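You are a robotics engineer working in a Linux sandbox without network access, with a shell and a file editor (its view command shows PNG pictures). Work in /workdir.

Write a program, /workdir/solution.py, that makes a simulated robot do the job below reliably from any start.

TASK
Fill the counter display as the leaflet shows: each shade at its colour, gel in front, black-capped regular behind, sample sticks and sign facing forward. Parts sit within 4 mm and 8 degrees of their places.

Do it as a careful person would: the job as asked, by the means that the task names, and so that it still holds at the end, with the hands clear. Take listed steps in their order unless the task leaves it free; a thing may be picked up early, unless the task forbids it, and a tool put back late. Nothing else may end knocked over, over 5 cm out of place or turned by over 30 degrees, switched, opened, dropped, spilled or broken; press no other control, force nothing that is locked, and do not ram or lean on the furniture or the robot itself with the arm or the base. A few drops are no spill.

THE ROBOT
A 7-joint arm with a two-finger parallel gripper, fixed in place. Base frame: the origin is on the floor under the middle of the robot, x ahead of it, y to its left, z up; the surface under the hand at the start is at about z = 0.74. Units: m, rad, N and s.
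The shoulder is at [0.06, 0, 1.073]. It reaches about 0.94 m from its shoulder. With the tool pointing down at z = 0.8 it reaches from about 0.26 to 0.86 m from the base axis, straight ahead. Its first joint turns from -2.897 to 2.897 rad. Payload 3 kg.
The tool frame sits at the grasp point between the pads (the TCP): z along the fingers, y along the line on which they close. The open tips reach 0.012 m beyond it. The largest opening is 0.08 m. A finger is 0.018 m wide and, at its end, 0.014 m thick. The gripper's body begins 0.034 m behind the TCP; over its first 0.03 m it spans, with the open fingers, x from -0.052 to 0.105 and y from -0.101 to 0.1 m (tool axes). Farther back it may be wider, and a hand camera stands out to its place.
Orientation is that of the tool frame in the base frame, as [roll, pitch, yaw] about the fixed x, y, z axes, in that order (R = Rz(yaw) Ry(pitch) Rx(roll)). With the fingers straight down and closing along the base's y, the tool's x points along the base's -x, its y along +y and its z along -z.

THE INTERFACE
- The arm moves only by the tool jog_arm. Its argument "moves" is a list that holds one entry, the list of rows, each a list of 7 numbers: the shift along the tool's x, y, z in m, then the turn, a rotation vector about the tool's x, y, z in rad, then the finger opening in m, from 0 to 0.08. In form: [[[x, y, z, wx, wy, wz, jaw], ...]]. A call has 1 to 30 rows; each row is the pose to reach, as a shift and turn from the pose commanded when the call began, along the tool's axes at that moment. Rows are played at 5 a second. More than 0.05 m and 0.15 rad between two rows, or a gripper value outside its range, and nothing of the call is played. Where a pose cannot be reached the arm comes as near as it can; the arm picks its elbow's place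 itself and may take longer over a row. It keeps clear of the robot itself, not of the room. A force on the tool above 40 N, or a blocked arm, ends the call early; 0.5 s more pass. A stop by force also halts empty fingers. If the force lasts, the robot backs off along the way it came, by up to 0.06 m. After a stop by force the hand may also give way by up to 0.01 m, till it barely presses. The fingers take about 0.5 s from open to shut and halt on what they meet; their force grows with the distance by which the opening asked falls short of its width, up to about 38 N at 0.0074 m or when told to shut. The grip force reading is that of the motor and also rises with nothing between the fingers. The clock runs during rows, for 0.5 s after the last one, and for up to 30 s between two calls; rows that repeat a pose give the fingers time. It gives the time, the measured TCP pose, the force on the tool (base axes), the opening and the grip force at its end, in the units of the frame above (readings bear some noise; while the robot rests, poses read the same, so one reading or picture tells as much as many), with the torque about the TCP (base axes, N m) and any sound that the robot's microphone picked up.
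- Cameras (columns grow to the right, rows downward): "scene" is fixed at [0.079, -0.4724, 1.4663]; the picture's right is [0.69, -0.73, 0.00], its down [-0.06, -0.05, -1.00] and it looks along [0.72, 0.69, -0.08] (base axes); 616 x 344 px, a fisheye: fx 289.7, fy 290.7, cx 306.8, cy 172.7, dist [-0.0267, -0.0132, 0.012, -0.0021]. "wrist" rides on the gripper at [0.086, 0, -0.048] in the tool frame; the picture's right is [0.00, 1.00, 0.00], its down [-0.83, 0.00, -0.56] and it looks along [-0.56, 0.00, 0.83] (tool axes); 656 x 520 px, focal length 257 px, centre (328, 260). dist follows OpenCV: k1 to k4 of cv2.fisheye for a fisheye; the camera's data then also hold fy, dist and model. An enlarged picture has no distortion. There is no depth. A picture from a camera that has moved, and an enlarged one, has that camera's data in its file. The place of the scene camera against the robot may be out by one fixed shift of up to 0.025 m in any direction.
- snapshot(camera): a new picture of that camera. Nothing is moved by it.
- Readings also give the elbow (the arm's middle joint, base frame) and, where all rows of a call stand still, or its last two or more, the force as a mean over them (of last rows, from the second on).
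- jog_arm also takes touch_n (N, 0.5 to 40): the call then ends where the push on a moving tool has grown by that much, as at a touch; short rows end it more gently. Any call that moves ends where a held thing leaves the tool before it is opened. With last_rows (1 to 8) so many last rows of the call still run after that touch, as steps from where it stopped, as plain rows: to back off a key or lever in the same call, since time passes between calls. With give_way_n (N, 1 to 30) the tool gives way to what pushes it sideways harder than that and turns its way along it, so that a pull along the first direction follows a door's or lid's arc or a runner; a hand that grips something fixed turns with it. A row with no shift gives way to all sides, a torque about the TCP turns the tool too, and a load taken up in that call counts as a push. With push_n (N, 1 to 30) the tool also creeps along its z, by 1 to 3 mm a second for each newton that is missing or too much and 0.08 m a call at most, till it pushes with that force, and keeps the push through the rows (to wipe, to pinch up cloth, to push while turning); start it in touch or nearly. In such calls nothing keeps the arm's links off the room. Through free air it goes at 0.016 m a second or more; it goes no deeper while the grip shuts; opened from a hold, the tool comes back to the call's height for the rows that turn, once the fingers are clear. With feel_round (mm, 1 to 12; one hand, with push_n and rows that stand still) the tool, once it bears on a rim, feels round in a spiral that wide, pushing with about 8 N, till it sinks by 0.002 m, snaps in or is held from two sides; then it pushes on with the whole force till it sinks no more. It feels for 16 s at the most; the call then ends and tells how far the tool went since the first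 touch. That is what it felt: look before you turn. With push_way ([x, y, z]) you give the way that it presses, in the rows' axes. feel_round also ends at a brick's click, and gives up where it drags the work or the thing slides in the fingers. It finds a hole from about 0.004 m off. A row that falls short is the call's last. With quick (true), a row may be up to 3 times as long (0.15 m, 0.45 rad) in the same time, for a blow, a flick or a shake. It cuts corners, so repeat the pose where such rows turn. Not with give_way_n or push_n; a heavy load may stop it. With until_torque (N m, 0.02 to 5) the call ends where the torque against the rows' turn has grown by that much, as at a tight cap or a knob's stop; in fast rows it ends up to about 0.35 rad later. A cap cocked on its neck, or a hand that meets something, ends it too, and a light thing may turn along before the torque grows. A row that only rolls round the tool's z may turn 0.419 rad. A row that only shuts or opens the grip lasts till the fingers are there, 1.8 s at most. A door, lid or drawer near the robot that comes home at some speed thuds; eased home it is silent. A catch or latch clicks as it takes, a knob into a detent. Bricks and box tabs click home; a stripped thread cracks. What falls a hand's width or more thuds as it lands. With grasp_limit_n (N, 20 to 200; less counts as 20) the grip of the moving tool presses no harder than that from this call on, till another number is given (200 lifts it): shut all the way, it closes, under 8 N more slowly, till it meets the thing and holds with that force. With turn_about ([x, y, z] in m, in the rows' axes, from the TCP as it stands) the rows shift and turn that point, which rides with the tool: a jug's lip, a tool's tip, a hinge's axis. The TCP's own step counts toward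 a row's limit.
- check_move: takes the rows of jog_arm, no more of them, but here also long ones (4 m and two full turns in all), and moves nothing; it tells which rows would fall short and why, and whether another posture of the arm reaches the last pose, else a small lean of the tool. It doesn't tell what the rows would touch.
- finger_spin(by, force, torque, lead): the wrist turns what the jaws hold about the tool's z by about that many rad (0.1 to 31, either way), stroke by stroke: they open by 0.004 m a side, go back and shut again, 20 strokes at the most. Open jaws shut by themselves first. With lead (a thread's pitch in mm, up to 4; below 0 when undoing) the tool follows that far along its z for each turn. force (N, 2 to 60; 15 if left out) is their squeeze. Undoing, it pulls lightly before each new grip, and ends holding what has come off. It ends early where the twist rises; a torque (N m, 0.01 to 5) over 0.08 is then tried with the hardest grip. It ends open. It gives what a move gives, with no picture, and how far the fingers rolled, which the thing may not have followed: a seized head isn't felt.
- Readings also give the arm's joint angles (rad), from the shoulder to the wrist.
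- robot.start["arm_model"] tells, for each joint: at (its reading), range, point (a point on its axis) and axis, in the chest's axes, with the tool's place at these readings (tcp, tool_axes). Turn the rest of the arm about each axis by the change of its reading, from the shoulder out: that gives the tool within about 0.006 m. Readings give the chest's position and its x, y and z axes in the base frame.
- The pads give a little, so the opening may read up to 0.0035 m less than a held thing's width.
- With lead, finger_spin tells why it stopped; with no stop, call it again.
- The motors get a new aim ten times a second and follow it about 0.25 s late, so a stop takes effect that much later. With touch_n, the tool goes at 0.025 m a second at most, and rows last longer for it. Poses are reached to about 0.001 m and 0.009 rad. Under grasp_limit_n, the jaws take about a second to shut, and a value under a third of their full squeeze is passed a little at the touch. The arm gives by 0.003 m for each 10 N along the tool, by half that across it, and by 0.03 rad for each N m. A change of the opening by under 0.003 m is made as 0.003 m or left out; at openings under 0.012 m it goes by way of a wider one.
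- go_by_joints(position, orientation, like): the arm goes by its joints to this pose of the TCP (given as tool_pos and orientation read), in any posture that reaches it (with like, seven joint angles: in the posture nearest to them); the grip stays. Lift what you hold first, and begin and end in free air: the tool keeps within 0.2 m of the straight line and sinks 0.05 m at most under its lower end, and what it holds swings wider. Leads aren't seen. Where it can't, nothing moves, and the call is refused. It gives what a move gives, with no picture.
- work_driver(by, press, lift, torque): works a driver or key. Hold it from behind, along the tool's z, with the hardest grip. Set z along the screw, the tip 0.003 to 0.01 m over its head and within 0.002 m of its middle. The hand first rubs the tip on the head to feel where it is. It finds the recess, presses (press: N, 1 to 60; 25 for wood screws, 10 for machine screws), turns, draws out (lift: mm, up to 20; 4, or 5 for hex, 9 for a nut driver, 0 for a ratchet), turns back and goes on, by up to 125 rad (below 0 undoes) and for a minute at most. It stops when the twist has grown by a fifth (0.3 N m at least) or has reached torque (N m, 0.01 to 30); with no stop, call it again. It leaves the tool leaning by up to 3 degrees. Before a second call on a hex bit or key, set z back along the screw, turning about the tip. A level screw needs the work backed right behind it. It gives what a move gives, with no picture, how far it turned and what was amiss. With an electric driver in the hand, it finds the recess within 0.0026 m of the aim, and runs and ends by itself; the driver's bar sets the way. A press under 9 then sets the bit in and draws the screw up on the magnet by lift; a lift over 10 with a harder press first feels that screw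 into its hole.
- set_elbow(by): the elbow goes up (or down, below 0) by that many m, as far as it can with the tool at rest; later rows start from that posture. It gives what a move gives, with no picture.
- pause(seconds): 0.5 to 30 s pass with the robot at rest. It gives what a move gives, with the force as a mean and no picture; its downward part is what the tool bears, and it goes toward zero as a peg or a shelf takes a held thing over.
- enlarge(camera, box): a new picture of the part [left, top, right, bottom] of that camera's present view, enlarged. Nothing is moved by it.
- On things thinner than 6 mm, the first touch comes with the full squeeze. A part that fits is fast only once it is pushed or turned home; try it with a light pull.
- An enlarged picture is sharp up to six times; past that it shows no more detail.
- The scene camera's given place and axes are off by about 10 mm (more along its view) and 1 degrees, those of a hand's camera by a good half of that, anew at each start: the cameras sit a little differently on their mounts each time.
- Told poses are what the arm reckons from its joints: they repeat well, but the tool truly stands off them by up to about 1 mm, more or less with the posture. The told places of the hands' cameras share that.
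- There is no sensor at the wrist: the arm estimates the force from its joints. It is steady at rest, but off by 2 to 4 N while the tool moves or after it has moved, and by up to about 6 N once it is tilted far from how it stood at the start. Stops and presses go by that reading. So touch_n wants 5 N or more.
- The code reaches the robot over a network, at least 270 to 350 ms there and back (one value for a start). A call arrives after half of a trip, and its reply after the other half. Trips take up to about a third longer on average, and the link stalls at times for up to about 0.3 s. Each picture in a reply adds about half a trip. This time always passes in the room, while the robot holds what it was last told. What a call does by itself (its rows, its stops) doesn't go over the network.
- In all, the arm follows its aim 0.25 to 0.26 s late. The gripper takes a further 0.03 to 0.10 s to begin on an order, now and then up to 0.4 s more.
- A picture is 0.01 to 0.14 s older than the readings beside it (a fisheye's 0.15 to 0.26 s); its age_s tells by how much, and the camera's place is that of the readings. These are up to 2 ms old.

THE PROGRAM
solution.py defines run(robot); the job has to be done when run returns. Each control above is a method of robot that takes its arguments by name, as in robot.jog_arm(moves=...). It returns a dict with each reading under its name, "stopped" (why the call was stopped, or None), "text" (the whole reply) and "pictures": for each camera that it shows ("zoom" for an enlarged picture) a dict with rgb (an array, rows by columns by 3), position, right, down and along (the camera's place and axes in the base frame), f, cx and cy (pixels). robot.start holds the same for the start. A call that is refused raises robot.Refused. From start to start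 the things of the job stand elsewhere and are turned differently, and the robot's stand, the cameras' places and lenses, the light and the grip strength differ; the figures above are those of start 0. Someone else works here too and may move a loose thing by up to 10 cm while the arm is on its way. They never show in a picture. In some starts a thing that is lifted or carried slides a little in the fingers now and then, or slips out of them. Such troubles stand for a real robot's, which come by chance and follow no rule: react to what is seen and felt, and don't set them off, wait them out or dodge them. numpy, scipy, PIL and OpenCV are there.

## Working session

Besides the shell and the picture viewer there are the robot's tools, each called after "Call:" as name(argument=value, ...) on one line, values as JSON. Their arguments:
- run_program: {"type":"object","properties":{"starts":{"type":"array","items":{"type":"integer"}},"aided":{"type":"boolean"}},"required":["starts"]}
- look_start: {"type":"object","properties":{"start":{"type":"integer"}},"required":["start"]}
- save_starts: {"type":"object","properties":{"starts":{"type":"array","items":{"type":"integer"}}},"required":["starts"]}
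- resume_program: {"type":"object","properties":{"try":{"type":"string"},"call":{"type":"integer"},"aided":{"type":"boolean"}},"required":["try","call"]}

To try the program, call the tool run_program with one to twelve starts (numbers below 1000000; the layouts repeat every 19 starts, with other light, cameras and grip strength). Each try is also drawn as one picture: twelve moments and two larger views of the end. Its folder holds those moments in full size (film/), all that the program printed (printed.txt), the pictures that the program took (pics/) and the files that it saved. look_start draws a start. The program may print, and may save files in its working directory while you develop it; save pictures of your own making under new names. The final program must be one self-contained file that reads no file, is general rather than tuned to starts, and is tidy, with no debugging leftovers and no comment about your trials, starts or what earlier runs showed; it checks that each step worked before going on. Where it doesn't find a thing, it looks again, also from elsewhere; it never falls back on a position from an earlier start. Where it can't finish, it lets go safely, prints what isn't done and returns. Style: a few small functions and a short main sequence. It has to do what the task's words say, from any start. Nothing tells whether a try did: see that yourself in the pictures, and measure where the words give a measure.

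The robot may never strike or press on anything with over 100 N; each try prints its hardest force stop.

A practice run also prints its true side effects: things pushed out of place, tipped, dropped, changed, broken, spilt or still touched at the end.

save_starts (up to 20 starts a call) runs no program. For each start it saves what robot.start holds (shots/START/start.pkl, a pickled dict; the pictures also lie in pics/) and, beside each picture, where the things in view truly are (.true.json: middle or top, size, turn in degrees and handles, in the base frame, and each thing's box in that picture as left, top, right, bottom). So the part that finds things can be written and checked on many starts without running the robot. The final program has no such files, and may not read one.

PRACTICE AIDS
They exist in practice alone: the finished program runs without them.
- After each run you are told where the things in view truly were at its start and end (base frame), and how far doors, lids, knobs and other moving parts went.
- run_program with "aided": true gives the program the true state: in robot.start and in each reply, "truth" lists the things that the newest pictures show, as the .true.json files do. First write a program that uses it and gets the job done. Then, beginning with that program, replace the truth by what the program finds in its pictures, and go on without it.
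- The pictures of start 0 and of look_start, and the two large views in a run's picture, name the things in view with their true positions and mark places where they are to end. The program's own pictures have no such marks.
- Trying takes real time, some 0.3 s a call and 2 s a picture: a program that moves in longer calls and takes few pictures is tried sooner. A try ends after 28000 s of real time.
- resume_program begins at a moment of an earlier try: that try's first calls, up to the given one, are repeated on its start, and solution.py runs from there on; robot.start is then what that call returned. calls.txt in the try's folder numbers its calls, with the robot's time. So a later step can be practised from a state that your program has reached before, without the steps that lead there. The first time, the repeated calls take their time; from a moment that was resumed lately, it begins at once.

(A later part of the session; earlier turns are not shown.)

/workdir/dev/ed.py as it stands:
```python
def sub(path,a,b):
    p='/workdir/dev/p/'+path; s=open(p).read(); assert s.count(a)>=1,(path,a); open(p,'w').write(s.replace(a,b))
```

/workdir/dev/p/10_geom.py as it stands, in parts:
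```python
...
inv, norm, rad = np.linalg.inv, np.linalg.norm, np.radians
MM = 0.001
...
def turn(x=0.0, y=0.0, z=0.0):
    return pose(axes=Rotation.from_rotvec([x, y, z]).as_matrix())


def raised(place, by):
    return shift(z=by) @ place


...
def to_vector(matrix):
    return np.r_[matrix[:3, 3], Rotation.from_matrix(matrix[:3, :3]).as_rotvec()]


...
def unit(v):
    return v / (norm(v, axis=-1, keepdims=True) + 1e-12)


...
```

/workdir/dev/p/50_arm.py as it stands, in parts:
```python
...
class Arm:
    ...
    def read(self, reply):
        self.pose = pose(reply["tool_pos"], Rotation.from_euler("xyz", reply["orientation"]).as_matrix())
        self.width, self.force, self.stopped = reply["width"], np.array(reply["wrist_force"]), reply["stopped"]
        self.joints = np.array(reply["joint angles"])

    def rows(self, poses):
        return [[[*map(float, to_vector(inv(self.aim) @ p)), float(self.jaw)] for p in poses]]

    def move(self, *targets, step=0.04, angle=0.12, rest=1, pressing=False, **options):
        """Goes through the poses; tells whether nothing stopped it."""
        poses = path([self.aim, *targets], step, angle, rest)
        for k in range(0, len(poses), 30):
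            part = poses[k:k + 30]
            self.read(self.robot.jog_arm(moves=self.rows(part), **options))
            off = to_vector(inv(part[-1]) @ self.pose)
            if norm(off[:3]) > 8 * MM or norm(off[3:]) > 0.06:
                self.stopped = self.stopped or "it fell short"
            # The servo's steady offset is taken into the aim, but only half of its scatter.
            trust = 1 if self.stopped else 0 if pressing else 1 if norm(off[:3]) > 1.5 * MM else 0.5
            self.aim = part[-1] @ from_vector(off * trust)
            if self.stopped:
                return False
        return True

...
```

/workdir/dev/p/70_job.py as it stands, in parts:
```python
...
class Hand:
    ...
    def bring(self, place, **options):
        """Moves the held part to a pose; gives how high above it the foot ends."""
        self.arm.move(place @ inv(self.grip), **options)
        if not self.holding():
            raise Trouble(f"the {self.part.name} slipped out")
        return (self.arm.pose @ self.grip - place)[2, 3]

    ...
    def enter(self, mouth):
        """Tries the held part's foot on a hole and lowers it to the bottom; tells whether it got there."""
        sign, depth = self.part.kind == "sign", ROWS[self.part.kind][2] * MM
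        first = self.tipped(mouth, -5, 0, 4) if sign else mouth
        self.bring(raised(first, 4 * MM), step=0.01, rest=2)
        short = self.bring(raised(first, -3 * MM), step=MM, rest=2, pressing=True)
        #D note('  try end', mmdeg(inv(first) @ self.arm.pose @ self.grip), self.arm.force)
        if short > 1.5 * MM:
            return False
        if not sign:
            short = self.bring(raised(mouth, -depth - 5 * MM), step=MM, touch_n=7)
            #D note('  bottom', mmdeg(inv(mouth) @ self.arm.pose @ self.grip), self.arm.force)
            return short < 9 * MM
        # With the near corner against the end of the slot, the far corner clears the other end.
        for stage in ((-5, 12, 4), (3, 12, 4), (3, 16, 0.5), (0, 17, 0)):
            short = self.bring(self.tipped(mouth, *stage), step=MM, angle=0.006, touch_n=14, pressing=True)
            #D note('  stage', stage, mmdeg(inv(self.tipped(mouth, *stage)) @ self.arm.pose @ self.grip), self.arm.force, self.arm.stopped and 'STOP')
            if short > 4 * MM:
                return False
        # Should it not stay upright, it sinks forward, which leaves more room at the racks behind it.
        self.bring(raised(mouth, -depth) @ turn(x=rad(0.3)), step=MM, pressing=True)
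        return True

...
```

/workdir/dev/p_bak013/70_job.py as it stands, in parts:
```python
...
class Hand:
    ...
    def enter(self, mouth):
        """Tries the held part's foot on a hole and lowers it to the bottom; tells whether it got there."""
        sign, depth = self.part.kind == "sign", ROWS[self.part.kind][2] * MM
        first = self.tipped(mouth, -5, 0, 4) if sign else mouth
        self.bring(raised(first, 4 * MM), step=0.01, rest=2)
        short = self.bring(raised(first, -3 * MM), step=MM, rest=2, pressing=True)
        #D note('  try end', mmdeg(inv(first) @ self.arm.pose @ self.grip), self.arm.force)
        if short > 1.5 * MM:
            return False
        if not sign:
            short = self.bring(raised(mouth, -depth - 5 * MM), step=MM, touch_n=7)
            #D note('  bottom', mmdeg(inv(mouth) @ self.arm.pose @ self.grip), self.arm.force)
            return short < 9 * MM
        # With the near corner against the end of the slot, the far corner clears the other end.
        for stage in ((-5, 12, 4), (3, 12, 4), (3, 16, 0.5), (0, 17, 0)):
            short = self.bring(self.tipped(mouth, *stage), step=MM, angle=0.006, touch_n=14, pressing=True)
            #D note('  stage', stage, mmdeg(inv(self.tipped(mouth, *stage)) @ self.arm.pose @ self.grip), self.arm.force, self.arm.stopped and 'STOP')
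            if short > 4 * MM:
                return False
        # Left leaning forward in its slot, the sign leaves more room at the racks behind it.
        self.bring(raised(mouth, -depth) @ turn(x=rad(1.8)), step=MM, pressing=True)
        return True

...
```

```bash
cd /workdir/dev; cat p/10_geom.py p/20_shapes.py p/30_view.py
```

```text
"""Fills the stepped counter display in the leaflet's order: sign, sticks, regular, gel.

Poses are 4 x 4 matrices in the base frame.  The display's frame has x along its rows (pink to
purple), y toward its back and its origin on the counter.  A part's frame has z along the part,
from its foot up; sticks and sign face along their -y.
"""
import contextlib
import functools
import heapq
import itertools
from collections import namedtuple

import cv2
import numpy as np
from scipy.ndimage import gaussian_filter1d, map_coordinates, maximum_filter
from scipy.spatial.transform import Rotation

inv, norm, rad = np.linalg.inv, np.linalg.norm, np.radians
MM = 0.001
UP = np.array([0.0, 0.0, 1.0])


# ---------------------------------------------------------------- poses

def pose(position=(0, 0, 0), axes=np.eye(3)):
    matrix = np.eye(4)
    matrix[:3, :3], matrix[:3, 3] = axes, position
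    return matrix


def shift(x=0.0, y=0.0, z=0.0):
    return pose((x, y, z))


def turn(x=0.0, y=0.0, z=0.0):
    return pose(axes=Rotation.from_rotvec([x, y, z]).as_matrix())


def raised(place, by):
    return shift(z=by) @ place


def from_vector(v):
    return shift(*v[:3]) @ turn(*v[3:])


def to_vector(matrix):
    return np.r_[matrix[:3, 3], Rotation.from_matrix(matrix[:3, :3]).as_rotvec()]


def carry(matrix, points):
    return np.asarray(points) @ matrix[:3, :3].T + matrix[:3, 3]


def unit(v):
    return v / (norm(v, axis=-1, keepdims=True) + 1e-12)


def along(position, z, x):
    """The frame at a position with this z axis, and its x axis as near to x as can be."""
    y = unit(np.cross(z, x))
    return pose(position, np.column_stack([np.cross(y, z), y, z]))


def alike(a, b, distance=0.02, angle=0.16):
    return norm(a[:3, 3] - b[:3, 3]) < distance and np.sum(a[:3, :3] * b[:3, :3]) > 1 + 2 * np.cos(angle)


def lean_of(matrix):
    return np.arccos(np.clip(matrix[2, 2], -1, 1))


# ---------------------------------------------------------------- the kit, as convex pieces (mm)

Piece = namedtuple("Piece", "paint points")

# Hue and its tolerance in degrees, and the least saturation.
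SHADES = {"pink": (334, 20, 0.25), "orange": (16, 13, 0.42), "yellow": (64, 18, 0.28),
          "green": (118, 22, 0.25), "blue": (219, 27, 0.30), "purple": (279, 24, 0.22)}
PAINTS = dict(SHADES, leaf=(135, 40, 0.12), cloth=(175, 18, 0.3), wood=(33, 13, 0.24))
COLUMN = {shade: (i - 2.5) * 44 for i, shade in enumerate(SHADES)}
# For each kind of part: y of its row, height of the rim and depth of the hole.
ROWS = {"sign": (67.5, 60, 16), "stick": (32.5, 60, 16), "regular": (-7.5, 48, 12), "gel": (-55.5, 30, 12)}
RACK_SLOTS = [(side * x, 144.1, 26) for side in (-1, 1) for x in (185, 228, 271)]  # the mouths of the sticks' slots
COUNTER_Z, BOARD, CELL = 0.74, 8 * MM, 2 * MM
STANDS = rad(8)  # the lean up to which a part stands by itself or in a hole


def box(paint, x, y, z):
    return Piece(paint, np.array(list(itertools.product(x, y, z))) * MM)


def lathe(paint, profile, x=0, y=0):
    a = np.arange(40) * np.pi / 20
    rings = [np.column_stack([x + r * np.cos(a), y + r * np.sin(a), 0 * a + z]) for z, r in profile]
    return Piece(paint, np.vstack(rings) * MM)


def nail_tip(paint, foot):
    a = np.linspace(0, np.pi, 9)
    profile = [(0.2, 1.9), (1.6, 3.3), (4.2, 4.8), (8.4, 5.85), (14, 6.1), (24, 6.1)]
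    rings = [np.column_stack([r * np.cos(a), -0.55 * r * np.sin(a), 0 * a + foot + z]) for z, r in profile]
    return Piece(paint, np.vstack(rings) * MM)


def shape_of(kind, shade):
    if kind == "display":
        return display_shape()
    if kind == "rack":
        return [box("dark", (x - 6.4, x + 6.4), (y - 1.5, y + 1.5), (z,)) for x, y, z in RACK_SLOTS]
    body = [(0, 15), (0.6, 15.7), (2, 16.45), (30, 16.4), (33, 14.8), (37, 10.7), (40.5, 7.2)]
    if kind == "regular":
        return [lathe(shade, body), lathe("dark", [(41, 9.45), (82.5, 8.85), (83.6, 8.3), (84, 7)]),
                lathe(shade, [(84.1, 4)])]
    if kind == "gel":
        return [lathe("white", body), lathe("white", [(41, 9.5), (51.7, 9.45)]), lathe(shade, [(51.7, 9.5), (75, 9.15)]),
                lathe("white", [(75, 9.1), (76.3, 8.7), (77, 7.6)]), lathe(shade, [(77.2, 7.5)])]
    if kind == "stick":
        return [box("white", (-6.05, 6.05), (-1, 1), (0, 45.7)), nail_tip(shade, 46), nail_tip(shade, 76)]
    return [box("leaf", (-120, 120), (-1.5,), (0, 140)), box("white", (-120, 120), (-1.5, 1.5), (140,)),
            *(box("white", (x,), (-1.5, 1.5), (0, 140)) for x in (-120, 120))]


def back_of_stick(shade):
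    return [box("white", (-6.05, 6.05), (-1, 1), (0, 45)), box("white", (-4, 4), (0, 1), (45, 90)),
            box(shade, (-6.1, 6.1), (-1, 0), (90, 100))]


def display_shape():
    pieces = [box("dark", (-120.6, 120.6), (65.6, 69.4), (60,))]
    for shade, x in COLUMN.items():
        pieces += [lathe(shade, [(ROWS[row][1] + 0.3, 21.15)], x, ROWS[row][0]) for row in ("gel", "regular")]
        pieces += [box(shade, (x - 14, x + 14), (y - 4, y + 4), (60.3,)) for y in (23.5, 41.5)]
    return pieces


def steps_shape():
    return [box(None, (-158, 158), (front, 80), (8, top)) for front, top in ((-80, 30), (-32, 48), (16, 60))]


def board_shape():
    """The board under the display, and the racks on it."""
    return [box(None, (-301, 301), (-98, 188), (0, 8)), box(None, (-295, 295), (132, 164), (8, 26))]


def finger_shape(width):
    half = width / 2 / MM
    return [Piece(None, np.vstack([box(None, x, (s * (half + inner), s * (half + outer)), (z,)).points
                                   for x, inner, outer, z in sections]))
            for s in (-1, 1)
            for sections in ([((-9, 9), -0.5, 15, 12), ((-9, 9), -0.5, 15, -8)],
                             [((-9, 9), 5, 15, -4), ((-11, 11), 13, 27, -26), ((-11, 11), 13, 27, -40)])]


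def crust(x, y, z, pitch=7):
    """Points all over the faces of a box."""
    points = box(None, *(np.linspace(a, b, int(abs(b - a) / pitch) + 2) for a, b in (x, y, z))).points
    return points[np.any((points == points.min(0)) | (points == points.max(0)), axis=1)]


# The gripper's body, the block on its back, the camera and its stalk, and the wrist.
HAND = np.vstack([crust((-21, 21), (-101, 101), (-34, -60)), crust((-30, 30), (-101, 101), (-60, -100), 10),
                  crust((-52, -28), (-13, 13), (-50, -96)), crust((72, 115), (-17, 17), (-44, -88)),
                  crust((30, 72), (-10, 10), (-62, -96)), crust((-44, 44), (-44, 44), (-105, -250), 15)])
BELLY = box(None, (0,), range(-100, 101, 20), range(-40, 201, 20)).points


@functools.lru_cache
def hand_points(width):
    fingers = [(x, side * (width / 2 / MM + y), z) for side in (-1, 1) for x in (-9, -3, 3, 9) for z in range(12, -31, -6)
               for y in np.linspace(0, min(18 - z / 3, 27), 4)]
    return np.vstack([np.array(fingers) * MM, HAND])


class Thing:
    """Something with a known shape, and the pose in which it was last seen."""

    def __init__(self, kind, shade=None):
        self.kind, self.shade, self.pose, self.seen = kind, shade, None, False
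        self.tried = self.seated = False  # whether it was brought to its hole, and seen home there
        self.laid = False  # whether it was laid down in the open, to be stood up from there
        self.pieces = shape_of(kind, shade)
        self.name = f"{shade} {kind}" if shade else kind
        self.points = np.vstack([piece.points for piece in self.pieces])
        self.bottle, self.length = kind in ("gel", "regular"), self.points[:, 2].max()
        self.middle = UP * self.length / 2
        self.looks = [self.pieces] + [back_of_stick(shade)] * (kind == "stick")

    def sighted(self, place):
        """Notes where the latest look showed it; if nowhere, it still counts as an obstacle where it was."""
        self.seen, self.pose = place is not None, self.pose if place is None else place

    def side(self, places, origin):
        """Which of its looks it shows to a camera, for a pose or for many."""
        return (np.sum(places[..., :3, 1] * unit(origin - places[..., :3, 3]), -1) > 0.15) * (len(self.looks) - 1)


# ---------------------------------------------------------------- pictures

class Eye:
    """What is learnt about the hand camera: its error on the mount and its colour cast."""

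    def __init__(self, tool, picture):
        self.on_tool = inv(tool) @ told_pose(picture)
        self.error, self.gain = np.eye(4), np.ones(3, np.float32)


def told_pose(picture):
    axes = np.column_stack([picture["right"], picture["down"], picture["along"]])
    return pose(picture["position"], Rotation.from_matrix(axes).as_matrix())


class View:
    """One picture of the hand camera, with its geometry and maps of the paints in it."""

    def __init__(self, eye, picture, width):
        self.eye, self.raw, self.told = eye, picture["rgb"], told_pose(picture)
        self.f, self.centre = picture["f"], np.array([picture["cx"], picture["cy"]]) - 0.5
        self.tool, self.fingers = self.told @ inv(eye.on_tool), finger_shape(width)
        self.size = np.array(self.raw.shape[1::-1])
        self.develop()

    def develop(self):
        self.rgb = cv2.GaussianBlur(self.raw * self.eye.gain / 255, (0, 0), 0.7)
        self.hsv, self.maps = cv2.cvtColor(self.rgb, cv2.COLOR_RGB2HSV), {}
        self.free = np.ones(self.raw.shape[:2], np.uint8)
        for piece in self.fingers + [box(None, (-22, 22), (-100, 100), (-33, -45))]:
            self.blank(self.free, carry(self.tool, piece.points), int(self.f / 50))

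    def blank(self, image, points, border):
        outline = cv2.convexHull(self.pixels(points).astype(np.int32))
        cv2.fillConvexPoly(image, outline, 0)
        cv2.polylines(image, [outline], True, 0, border)

    def origin(self):
        return (self.told @ self.eye.error)[:3, 3]

    def pixels(self, points, error=None):
        local = carry(inv(self.told @ (self.eye.error if error is None else error)), points)
        return np.clip(local[..., :2] / np.maximum(local[..., 2:], 1e-3) * self.f + self.centre, -3e4, 3e4)

    def at(self, image, pixels):
        """The image's values at these pixels; 0 outside of it."""
        index = np.rint(pixels).astype(int)
        inside = np.all((index >= 0) & (index < self.size), axis=-1)
        index[~inside] = 0
        return image[index[..., 1], index[..., 0]] * inside

    def paint(self, name):
        """How much each pixel looks like this paint, from 0 to 1."""
        if name not in self.maps:
            hue, saturation, value = cv2.split(self.hsv)
            if name == "dark":
                self.maps[name] = ramp(value, 0.42, 0.24) * ramp(saturation * value, 0.16, 0.10)
            elif name == "white":
                self.maps[name] = ramp(saturation, 0.30, 0.16) * ramp(value, 0.22, 0.34)
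            else:
                middle, tolerance, least = PAINTS[name]
                off = np.abs((hue - middle + 180) % 360 - 180)
                self.maps[name] = (ramp(off, tolerance + 3, tolerance - 3) * ramp(saturation, least, least + 0.15)
                                   * ramp(saturation * value, 0.03, 0.10))
            if name == "leaf":
                self.maps[name] = np.maximum(self.maps[name], 0.8 * self.paint("dark"))
        return self.maps[name]


def ramp(x, zero, one):
    return np.clip((x - zero) / (one - zero), 0, 1)


# ---------------------------------------------------------------- fitting outlines to pictures

def outline_points(view, thing, place, others, floor):
    """Visible points on the outlines of a thing's pieces: paint, point on the thing, pixel normal."""
    origin = view.origin()
    drawn = [(piece, where, owner) for owner, where in [(thing, place)] + [(t, t.pose) for t in others]
             for piece in owner.looks[owner.side(where, origin)]]
    drawn.sort(key=lambda d: -norm(carry(d[1], d[0].points.mean(0)) - origin) - {"display": 2, "rack": 2, "sign": 1}.get(d[2].kind, 0))
    order, hulls = np.zeros(view.free.shape, np.int16), []
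    for k, (piece, where, _) in enumerate(drawn, 1):
        pixels = view.pixels(carry(where, piece.points))
        corners = cv2.convexHull(pixels.astype(np.float32), returnPoints=False)[:, 0]
        cv2.fillConvexPoly(order, np.rint(pixels[corners] * 4).astype(np.int32), k, shift=2)
        hulls.append((piece.points[corners], pixels[corners]))
    paints = np.array([None] + [piece.paint for piece, _, _ in drawn])
    narrow = thing.kind == "sign"  # seen edge-on, its short ends and the creases between them tell the most
    for k, ((piece, _, owner), (points, pixels)) in enumerate(zip(drawn, hulls), 1):
        if owner is not thing:
            continue
        sides, steps = np.roll(pixels, -1, 0) - pixels, np.roll(points, -1, 0) - points
        run = np.r_[0, np.cumsum(norm(steps, axis=1))]
        run += np.arange(len(run)) * 1e-9
        stations = np.arange(0.5 * MM, run[-1], max(1.2 * MM, run[-1] / 150, 3 * norm(place[:3, 3] - origin) / view.f))
        if narrow:
            stations = np.r_[stations, (run[:-1] + np.outer(np.linspace(0.25, 0.75, 30), np.diff(run))).ravel()]
        side = np.searchsorted(run, stations) - 1
        samples = points[side] + steps[side] * ((stations - run[side]) / np.diff(run)[side])[:, None]
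        normals = unit(sides[side][:, ::-1] * [1, -1])
        world = carry(place, samples)
        spots = view.pixels(world)
        inner, outer = view.at(order, spots - 1.5 * normals), view.at(order, spots + 2 * normals)
        seen = (inner == k) & (outer <= k) & ((paints[outer] != piece.paint) | narrow) & (world[:, 2] > floor)
        seen &= (view.at(view.free, spots + 4 * normals) > 0) & (view.at(view.free, spots - 4 * normals) > 0)
        if seen.any():
            yield piece.paint, samples[seen], normals[seen]


def find_edges(view, paint, spots, normals, reach, inset):
    """Along each normal, the offset in pixels at which the paint ends, and how clear that edge is."""
    steps = np.arange(-np.ceil(reach) - 3, np.ceil(reach) + 3.1, 0.5)
    line = np.moveaxis(spots[:, None] + normals[:, None] * steps[:, None], -1, 0)[::-1]
    rgb = np.stack([map_coordinates(view.rgb[..., c], line, order=1, mode="nearest") for c in range(3)], -1)
    painted = map_coordinates(view.paint(paint), line, order=1, mode="nearest")
    slope = norm(gaussian_filter1d(rgb, 1.2, axis=1, order=1), axis=2) * 2
    middle, after = slope[:, 5:-5], painted[:, 10:]
    # Gloss pales a paint toward its edge, so paint farther in counts too.
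    before = np.maximum(painted[:, :-10], 0.5 * view.at(view.paint(paint), spots - inset * normals)[:, None])
    peak = (middle >= slope[:, 4:-6]) & (middle >= slope[:, 6:-4])
    clear = middle * peak * before * (1 - after * (0.6 if paint in ("white", "dark") else 0.95))
    best = np.argmax(np.sqrt(clear) * np.exp(-0.7 * (steps[5:-5] / reach) ** 2), axis=1)
    row = np.arange(len(spots))
    left, top, right = (slope[row, best + 5 + d] for d in (-1, 0, 1))
    fine = np.clip(0.25 * (left - right) / np.minimum(left - 2 * top + right, -1e-9), -0.25, 0.25)
    return steps[best + 5] + fine, ramp(clear[row, best], 0.004, 0.03)


def fit(views, thing, start, doubt, others=(), pivot=None, reaches=(5, 3, 2, 1, 1), floor=0.0, calibrate=False):
    """Moves a thing's model onto its edges in the views.

    doubt tells how far (mm, degrees) it may be from start along and about the pivot's axes.
    Gives its pose and the share of its outline that has an edge under it.  With calibrate, the
    camera's error on its mount is solved for too.
    """
    pivot, eye = start if pivot is None else pivot, views[0].eye
    sigma = np.r_[np.array(doubt[:3]) * MM, rad(doubt[3:])]
    x, behind = np.zeros(6), inv(pivot) @ start
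    if calibrate:
        x, sigma = np.r_[x, to_vector(eye.error)], np.r_[sigma, [6 * MM] * 3, [0.012] * 3]

    def place(x):
        return pivot @ from_vector(x[:6]) @ behind

    def misses(x):
        where, error = place(x), from_vector(x[6:]) if calibrate else None
        return np.concatenate([np.sum((view.pixels(carry(where, points), error) - edges) * normals, 1)
                               for view, points, normals, edges in found])

    for reach in reaches:
        found, trust, grain = [], [], []
        for view in views:
            scale = view.f * MM / norm(carry(place(x), thing.pieces[0].points.mean(0)) - view.origin())
            rows = []
            for paint, points, normals in outline_points(view, thing, place(x), others, floor):
                spots = view.pixels(carry(place(x), points))
                offsets, clear = find_edges(view, paint, spots, normals, max(reach * scale, 2), 6 * scale)
                rows.append((points, normals, spots + normals * offsets[:, None]))
                trust.append(clear)
                grain.append(np.full(len(clear), 0.4 + 0.2 * reach * scale))
            if rows:
                found.append((view, *map(np.vstack, zip(*rows))))
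        if not found:
            return start, 0.0
        trust, grain = np.concatenate(trust), np.concatenate(grain)
        miss, origin = misses(x), x.copy()
        slopes = np.column_stack([(misses(x + 1e-5 * e) - miss) / 1e-5 for e in np.eye(len(x))])
        for k in range(8):
            left = (miss + slopes @ (x - origin)) / grain
            weight = trust / (1 + (left / max(1, 3 - k)) ** 2) ** 2 / (3 * grain) ** 2
            stiffness = slopes.T @ (slopes * weight[:, None]) + np.diag(sigma ** -2.0)
            x = x - np.linalg.solve(stiffness, slopes.T @ (weight * left * grain) + x / sigma ** 2)
        if calibrate:
            eye.error = from_vector(x[6:])
    return place(x), np.sum((trust > 0.25) * (np.abs(left) < 1.7)) / (len(trust) + 5)
```

```bash
cd /workdir/dev; cat p/40_find.py p/45_search.py; cat x_log.py build.sh flow.sh brief.sh
```

```text
# ---------------------------------------------------------------- searching pictures

def ring_centres(view):
    """Likely places of the coloured rings in a view, taken to lie halfway up the display."""
    steps = np.arange(-0.6, 0.6, 2 * MM)
    grid = np.stack(np.meshgrid(steps, steps, [0]), -1)[:, :, 0] + [*view.origin()[:2], COUNTER_Z + 0.039]
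    spots = view.pixels(grid)
    radius = 2 * np.hypot(*np.mgrid[-13:14, -13:14])
    ring, hole = np.abs(radius - 19.4) < 2.5, (radius < 14) | (np.abs(radius - 25) < 1)
    found = []
    for shade in SHADES:
        flat = view.at(view.paint(shade) * view.free, spots)
        match = cv2.filter2D(flat, -1, ring / ring.sum() - 2.0 * hole / hole.sum())
        peaks = (match > 0.15) & (match == cv2.dilate(match, np.ones((15, 15))))
        found += [(shade, centre) for centre in grid[peaks][np.argsort(-match[peaks])[:3]]]
    return found


def display_likeness(view, place):
    """How many of the display's rings and bars show their colour if it stands in this place."""
    total = 0.0
    for piece in display_shape()[1:]:
        middle = piece.points.mean(0)
        points = middle + (piece.points - middle) * (0.92 if len(piece.points) > 4 else 0.5)
        spots = view.pixels(carry(place, points))
        total += np.mean(view.at(view.paint(piece.paint), spots) * view.at(view.free, spots))
    return total


def spot_display(view, display):
    """The display's rough pose in a view, or None."""
    guesses, origin = [], view.origin()
    for (a, p), (b, q) in itertools.combinations(ring_centres(view), 2):
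        apart = (COLUMN[b] - COLUMN[a]) * MM
        if apart and abs(norm(q - p) - apart) < 0.004 + 0.06 * apart:
            for y, z, _ in (ROWS["gel"], ROWS["regular"]):
                centre = origin + (p - origin) * (COUNTER_Z + z * MM - origin[2]) / (p[2] - origin[2])
                guesses.append(along(centre, UP, q - p) @ shift(-COLUMN[a] * MM, -y * MM, -z * MM))
    guesses.sort(key=lambda guess: -display_likeness(view, guess))
    fits = [fit([view], display, guess, (8, 8, 4, 0.3, 0.3, 3))[0] for guess in guesses[:3]]
    best = max(fits, key=lambda place: display_likeness(view, place), default=None)
    return best if best is not None and display_likeness(view, best) > 4 else None


def colour_cast(views, display):
    """The gains that make the display's top white."""
    points = carry(display.pose, [(x * MM, y * MM, 0.06) for x in range(-150, 151, 10) for y in (52, 58, 75)])
    rgb = np.vstack([np.column_stack([view.at(view.raw[..., c] * view.free, view.pixels(points)) for c in range(3)])
                     for view in views]).astype(np.float32)
    rgb = rgb[(rgb.min(1) > 60) & (rgb.max(1) < 245)]
    return np.median(rgb.mean(1, keepdims=True) / rgb, axis=0) if len(rgb) > 10 else np.ones(3, np.float32)



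def painted(views, paint, points):
    """For each point, the sum of this paint over the views and the number of views that show it."""
    total = shown = 0
    for view in views:
        spots = view.pixels(points)
        free = view.at(view.free, spots)
        total, shown = total + view.at(view.paint(paint), spots) * free, shown + free
    return total, shown


def likeness(views, thing, places, white="white"):
    """For each place, how well the thing's large pieces would show their paints there, from 0 to 1."""
    places, chance = np.array(places), np.random.default_rng(0)
    result, sides = np.zeros(len(places)), thing.side(places, np.mean([view.origin() for view in views], axis=0))
    for side in np.unique(sides):
        scores, some = [], places[sides == side]
        for paint, points in thing.looks[side]:
            if np.ptp(points[:, 0]) > 0 and (np.ptp(points[:, 2]) > 15 * MM or thing.kind == "stick"):
                middle = (points.min(0) + points.max(0)) / 2
                probes = middle + (chance.choice(points, 24) - middle) * chance.uniform(0.45, 0.95, (24, 1))
                probes = probes @ some[:, :3, :3].transpose(0, 2, 1) + some[:, None, :3, 3]
                total, shown = painted(views, white if paint == "white" else paint, probes)
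                scores.append(total.sum(1) / (shown.sum(1) + 3))
        result[sides == side] = np.prod(scores, axis=0) ** (1 / len(scores))
    return result


def disc(radius):
    size = 2 * round(radius / CELL) + 1
    return cv2.getStructuringElement(cv2.MORPH_ELLIPSE, (size, size))


class Counter:
    """A map of the counter: the heights of the clutter, and of the fringe (its margin, and cloth) that is best avoided."""

    def __init__(self, frame, views):
        self.frame, self.corner = frame, np.array([-0.65, -0.45])
        x, y = np.meshgrid(np.arange(650) * CELL + self.corner[0], np.arange(420) * CELL + self.corner[1])
        self.grid = carry(frame, np.dstack([x, y, 0 * x]))
        self.board = self.draw(np.zeros(x.shape, np.float32), frame, board_shape()[:1])
        (wood, shown), (cloth, _) = painted(views, "wood", self.grid), painted(views, "cloth", self.grid)
        cloth = cv2.morphologyEx(np.uint8(cloth > 0.7 * shown), cv2.MORPH_OPEN, disc(0.004))
        hidden = np.uint8((wood < 0.4) & (shown > 0) & (self.board == 0) & (cv2.dilate(cloth, disc(0.02)) == 0))
        bulky = hidden & cv2.dilate(cv2.erode(hidden, disc(0.03)), disc(0.048))
        # The leaflet slopes up to the wall; at the front, the wood only ends at the counter's edge.
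        tall = np.where(y > -0.2, np.maximum(0.1, 1.55 * (y - 0.185)), 0.013)
        self.clutter = np.float32(np.where(y > 0.29, 1, cv2.erode(bulky, disc(0.014)) * tall))
        self.fringe = np.maximum(cv2.dilate(bulky, np.ones((13, 13))) * tall, cloth * 0.03) + (y > 0.29)

    def cells(self, points):
        """Column and row in the map, and height over the counter."""
        local = carry(inv(self.frame), points)
        return np.clip((local[..., :2] - self.corner) / CELL, 0, np.array(self.grid.shape[1::-1]) - 1), local[..., 2]

    def at(self, heights, points):
        cells = np.rint(self.cells(points)[0]).astype(int)
        return self.frame[2, 3] + heights[cells[..., 1], cells[..., 0]]

    def floor(self, point):
        return self.at(self.board, point)

    def draw(self, heights, place, pieces):
        for piece in pieces:
            cells, z = self.cells(carry(place, piece.points))
            layer = np.zeros_like(heights)
            cv2.fillConvexPoly(layer, cv2.convexHull(np.int32(cells * 16)), float(z.max()), shift=4)
            np.maximum(heights, layer, out=heights)
        return heights


def map_strays(view, paint, others):
    """Adds two maps to a view: the paint where no known thing accounts for it, and white that stands out."""
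    stray, least, display = view.paint(paint).copy(), view.rgb.min(2), others[0].pose
    ridges = ramp(least / (cv2.morphologyEx(least, cv2.MORPH_OPEN, np.ones((45, 45))) + 0.01), 1.1, 1.4) - 0.4
    for step in steps_shape():
        view.blank(ridges, carry(display, step.points), 1)
    view.blank(stray, carry(display, box(None, (-135, 135), (-80,), (10, 28)).points), 1)  # the name plates
    for other in others:
        for piece in other.pieces:
            if piece.paint == paint != "leaf":
                view.blank(stray, carry(other.pose, piece.points), 3)
    view.maps.update(stray=stray, chalk=view.paint("white") * (0.58 + 0.7 * ridges))


def patches(views, counter, heights):
    """Points at these heights at which the views agree on a stray patch of paint, the clearest first."""
    grid, layers = counter.grid[::2, ::2] + UP * np.reshape(heights, (-1, 1, 1, 1)), []
    for level in grid:
        total, shown = painted(views, "stray", level)
        layer = np.float32(total / (shown + 1))
        layers.append(cv2.GaussianBlur(layer, (0, 0), 1.2) - 0.7 * cv2.GaussianBlur(layer, (0, 0), 6))
    layers = np.array(layers) * (counter.fringe[::2, ::2] < 0.05)
    peaks = (layers > 0.04) & (layers == maximum_filter(layers, 5))
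    return grid[peaks][np.argsort(-layers[peaks])]


# Leans in degrees, from the likeliest on; how many guesses are tried, unless a match is known, till one is good enough.
STANDING, LYING, LEANING = [0], [90], range(10, 131, 10)
SEARCHES = [(STANDING, 8, 0.6, 0.6), (LYING, 10, 0.55, 0.7), (LEANING, 40, 0.58, 0.76)]


def spine(thing, places):
    """Points along a thing's axis, for a pose or for many."""
    return places[..., None, :3, 3] + places[..., None, :3, 2] * np.linspace(0.1, 0.9, 5)[:, None] * thing.length


def stances(thing, counter, leans):
    """Families of poses, each with its likelihood, that have the thing's coloured piece at the origin."""
    coloured = [piece.points for look in thing.looks for piece in look if piece.paint not in ("white", "dark")]
    anchors = [shift(*(points.min(0) + points.max(0)) / -2) for points in coloured]
    if leans is STANDING:
        return [(np.array([pose(axes=counter.frame[:3, :3]) @ turn(z=np.pi * k) @ anchors[0]]), 1) for k in range(len(thing.looks))]
    axes = np.array([turn(z=rad(heading)) @ turn(x=rad(lean)) for lean in leans for heading in range(0, 360, 6)])
    if thing.bottle:
        return [(axes @ anchors[0], 1)]
    return [(axes @ turn(z=rad(roll)) @ anchors[anchor], odds)
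            for roll, anchor, odds in ((0, 2, 1), (180, 1, 1), (90, 1, 0.6), (270, 1, 0.6))]


def guesses(views, thing, counter, others, leans):
    """Poses in free space that put the thing's coloured piece on a patch of its colour, the likeliest first."""
    families, found, standing = stances(thing, counter, leans), [], leans is STANDING
    if standing:
        heights = BOARD / (1 + thing.bottle) - families[0][0][0, 2, 3]
    else:
        heights = np.arange(0.004, 0.17, 0.006) if leans is LEANING else 0.018 if thing.bottle else 0.005
    for view in views:
        map_strays(view, thing.shade or "leaf", others)
    spots = patches(views, counter, heights)[:25 if standing else 12]
    ground = counter.draw(counter.board + counter.clutter, others[0].pose, steps_shape())
    props = cv2.dilate(Relief(counter, others).heights, disc(0.008))
    taken = np.vstack([spine(other, other.pose) for other in others])
    for (k, spot), (family, odds) in itertools.product(enumerate(spots), families):
        places = shift(*spot) @ family
        lines = spine(thing, places)
        free = (lines[..., 2] - counter.at(ground, lines)).min(1) > -0.01
        free &= norm(lines[:, :, None] - taken, axis=-1).min((1, 2)) > 0.014
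        places, lines = places[free], lines[free]
        gaps = np.maximum(lines[..., 2] - counter.at(props, lines) - (0.018 if thing.bottle else 0.006), 0)
        floating = 0 if standing else gaps[:, :3].min(1) + gaps[:, 2:].min(1)  # both halves must rest on something
        scores = likeness(views, thing, places, "chalk") * np.exp(-floating / 0.02)
        for rank in range(3):
            if np.any(scores > 0.05):
                best = np.argmax(scores)
                found.append((scores[best] * odds * 0.8 ** rank * (1 if standing else 0.9 ** k), places[best]))
                scores = scores * (np.abs(lines - lines[best]).max((1, 2)) > 0.014)
    return [place for _, place in sorted(found, key=lambda pair: -pair[0])]


def level_frame(place, at=0.0):
    """The frame, this far along a leaning part, with z along it, x level and y downward."""
    return along(carry(place, UP * at), place[:3, 2], np.cross(place[:3, 2], UP))


def pivot_of(thing, place):
    return shift(*carry(place, thing.middle)) if lean_of(place) < STANDS else level_frame(place, thing.length / 2)


def climb(views, thing, place, aloft=False):
    """Slides and turns a guess, and if it is aloft also lifts and tips it, to where its paints match best."""
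    chance, size = np.random.default_rng(0), np.ptp(thing.points, axis=0).max()
    freedom = ((size, size, 0, 0, 0, 2 * (thing.kind == "sign")) if lean_of(place) < STANDS
               else (size, size * aloft, size, 2 * aloft, 2, 0))
    for spread in (0.1, 0.07, 0.05, 0.035, 0.025):
        pivot = pivot_of(thing, place)
        steps = chance.normal(size=(120, 6)) * spread * freedom
        places = [place] + [pivot @ from_vector(step) @ inv(pivot) @ place for step in steps]
        place = places[np.argmax(likeness(views, thing, places))]
    return place


def refit(views, thing, place, counter, others):
    """Fits a part that rests near this place; gives its pose and the share of its outline that was seen."""
    floor, hidden = counter.floor(place[:3, 3]), 0.0
    if lean_of(place) >= STANDS:
        doubt = (8, 3, 8, 5, 8, 0.5) if thing.bottle or len(views) > 1 else (8, 1, 8, 0.2, 8, 0.5)
    elif np.all(np.abs((inv(others[0].pose) @ place)[:2, 3]) < (0.158, 0.08)):  # in the display
        doubt, hidden = (2, 2, 3, 2, 2, 0.3), place[2, 3] + ROWS[thing.kind][2] * MM
    elif thing.bottle:
        place, doubt = raised(place, floor - place[2, 3]), (8, 8, 0.3, 0.2, 0.2, 0.1)
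    else:  # in a rack
        place, hidden = raised(place, floor - place[2, 3]), floor + 0.02
        doubt = (8, 8, 0.3, 2, 2, 4 if thing.kind == "sign" else 0.3)
    starts = [place]
    if thing.kind == "sign":  # in a slot, it leans either way
        starts = [along(place[:3, 3], UP, place[:3, 0]) @ turn(x=rad(lean)) for lean in (0, 3, -3)]
    reaches = (10, 6, 3, 2, 1.5, 1) if doubt[0] > 2 else (6, 4, 2, 1.5, 1)
    return max((fit(views, thing, start, doubt, others, pivot_of(thing, start), reaches, hidden) for start in starts),
               key=lambda pair: pair[1])


def find(views, thing, counter, others):
    """The pose of a part that stands, lies or leans anywhere on the counter, and how well it matches."""
    def judged(guess):
        place, share = refit(views, thing, guess, counter, others)
        return place, np.sqrt(share * likeness(views, thing, [place])[0])

    best = (None, 0.0) if thing.pose is None else judged(thing.pose)
    for leans, tries, known, enough in SEARCHES[:1] if thing.kind == "sign" else SEARCHES:
        for guess in guesses(views, thing, counter, others, leans)[:tries] if best[1] <= known else ():
            if best[1] <= enough:
                start = climb(views, thing, guess, leans is LEANING) if leans is STANDING or thing.bottle else guess
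                best = max(best, judged(start), key=lambda pair: pair[1])
    return best


import pickle, time
np.set_printoptions(precision=2,suppress=True,linewidth=200)
LOG=open('log.txt','w'); KEPT=[]; CALLS=[0,{}]
def mmdeg(T): v=to_vector(T); return np.r_[v[:3]*1000,np.degrees(v[3:])]
def note(*a): print(f'[{CALLS[0]}]',*[f'{x:.2f}' if isinstance(x,(float,np.floating)) else x for x in a],file=LOG,flush=True)
def keep(tag,views,things,**kw):
    import zlib
    V=[dict(png=cv2.imencode('.png',v.raw)[1],told=v.told,f=v.f,centre=v.centre,width=2*abs(v.fingers[0].points[0,1])+0.001) for v in views]
    with open('kept.pkl','ab') as f: pickle.dump(dict(tag=tag,call=CALLS[0],views=V,eye=dict(views[0].eye.__dict__),things=[(t.kind,t.shade,t.pose) for t in things],truth=CALLS[1],**kw),f)
class Counted:
    def __init__(s,r): s.r=r; s.start=r.start; s.Refused=r.Refused
    def __getattr__(s,n):
        def f(**k):
            CALLS[0]+=1; r=getattr(s.r,n)(**k)
            CALLS[1].update({t['name']:t for t in r.get('truth') or []})
            if n!='check_move' and ((r.get('stopped') and 'as much as was asked' not in r['stopped']) or 'ound' in r['text']): note('  !',n,(r.get('stopped') or '')[:150],[l for l in r['text'].splitlines() if 'ound' in l])
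            return r
        return f
_run=run
def run(robot):
    t=time.process_time(); _run(Counted(robot)); note('end cpu',time.process_time()-t)
def brief(T):
    z=T[:3,2]; return '(%.0f %.0f %.0f h%.0f t%.0f>%.0f)'%(*T[:3,3]*1000,np.degrees(np.arctan2(-T[1,1],-T[0,1])),np.degrees(np.arccos(-z[2])),np.degrees(np.arctan2(-z[0],z[1])))
#!/bin/bash
# build.sh dev|final [extra files appended after the parts]; lines with "#D " are dev-only
cd /workdir; mode=$1; shift
if [ $mode = dev ]; then cat dev/p/*.py dev/x_log.py "$@" | sed 's/#D //' > solution.py
else cat dev/p/*.py | grep -v '#D ' > solution.py; fi
python3 -c "import ast;ast.parse(open('solution.py').read())"; wc -l solution.py
#!/bin/bash
for d in /workdir/runs/$1*/; do echo "== $(basename $d) $(tail -1 $d/log.txt)"
grep "INJ\|TROUBLE\|GIVE\|RESULT\|make room\|blocked\|  !\|seat .* False\|seat sign" $d/log.txt | grep -v "injected\|! jog_arm stopped in row [0-9]*: the held" | awk '/seat sign True/{if(n++>1)next} {print}' | cut -c1-${W:-100}; echo "tries $(grep -c 'try end' $d/log.txt) short $(grep -c 'short:' $d/log.txt)"; done
#!/bin/bash
# brief.sh run... : the unusual lines of a log
for r in "$@"; do for d in /workdir/runs/$r*/; do echo "== $(basename $d) tries $(grep -c 'try end' $d/log.txt) takes $(grep -c '  grip' $d/log.txt) $(tail -1 $d/log.txt | cut -c1-40)"
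grep "TROUBLE\|GIVE\|  !\|blocked\|make room\|seat .* False\|STOP" $d/log.txt | grep -v "arm was stopped" | cut -c1-${W:-120} | head -${N:-14}; done; done
```

```bash
cd /workdir/dev; cp -r p p_bak016; cat > /tmp/e.py <<'EOF'
exec(open('/workdir/dev/ed.py').read())
sub('50_arm.py','''        return [[[*map(float, to_vector(inv(self.aim) @ p)), float(self.jaw)] for p in poses]]
''','''        rows = np.array([np.r_[to_vector(inv(self.aim) @ p), self.jaw] for p in poses])
        for before, row in zip(rows[:, 3:6], rows[1:, 3:6]):  # turns are counted on past half a turn
            row[:] = min(row, row - 2 * np.pi * unit(row), key=lambda vector: norm(vector - before))
        return [rows.tolist()]
''')
sub('50_arm.py','''        for k in range(0, len(poses), 30):
            part = poses[k:k + 30]
''','''        for k in range(0, len(poses), 25):
            part = poses[k:k + 25]
''')
sub('70_job.py','''        # Should it not stay upright, it sinks forward, which leaves more room at the racks behind it.
        self.bring(raised(mouth, -depth) @ turn(x=rad(0.3)), step=MM, pressing=True)
''','''        # Left leaning forward in its slot, the sign leaves more room at the racks behind it.
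        self.bring(raised(mouth, -depth) @ turn(x=rad(1.8)), step=MM, pressing=True)
''')
EOF
python3 /tmp/e.py; diff -r p p_bak016; ./build.sh dev; diff <(grep -n "rad(1.8)" p_bak012/70_job.py p_bak013/70_job.py) /dev/null
```

```text
diff -r p/50_arm.py p_bak016/50_arm.py
51,54c51
<         rows = np.array([np.r_[to_vector(inv(self.aim) @ p), self.jaw] for p in poses])
<         for before, row in zip(rows[:, 3:6], rows[1:, 3:6]):  # turns are counted on past half a turn
<             row[:] = min(row, row - 2 * np.pi * unit(row), key=lambda vector: norm(vector - before))
<         return [rows.tolist()]
---
>         return [[[*map(float, to_vector(inv(self.aim) @ p)), float(self.jaw)] for p in poses]]
59,60c56,57
<         for k in range(0, len(poses), 25):
<             part = poses[k:k + 25]
---
>         for k in range(0, len(poses), 30):
>             part = poses[k:k + 30]
diff -r p/70_job.py p_bak016/70_job.py
239,240c239,240
<         # Left leaning forward in its slot, the sign leaves more room at the racks behind it.
<         self.bring(raised(mouth, -depth) @ turn(x=rad(1.8)), step=MM, pressing=True)
---
>         # Should it not stay upright, it sinks forward, which leaves more room at the racks behind it.
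>         self.bring(raised(mouth, -depth) @ turn(x=rad(0.3)), step=MM, pressing=True)
1366 solution.py
1,2d0
< p_bak012/70_job.py:211:        self.bring(raised(mouth, -depth) @ turn(x=rad(1.8)), step=MM, pressing=True)
< p_bak013/70_job.py:220:        self.bring(raised(mouth, -depth) @ turn(x=rad(1.8)), step=MM, pressing=True)
```

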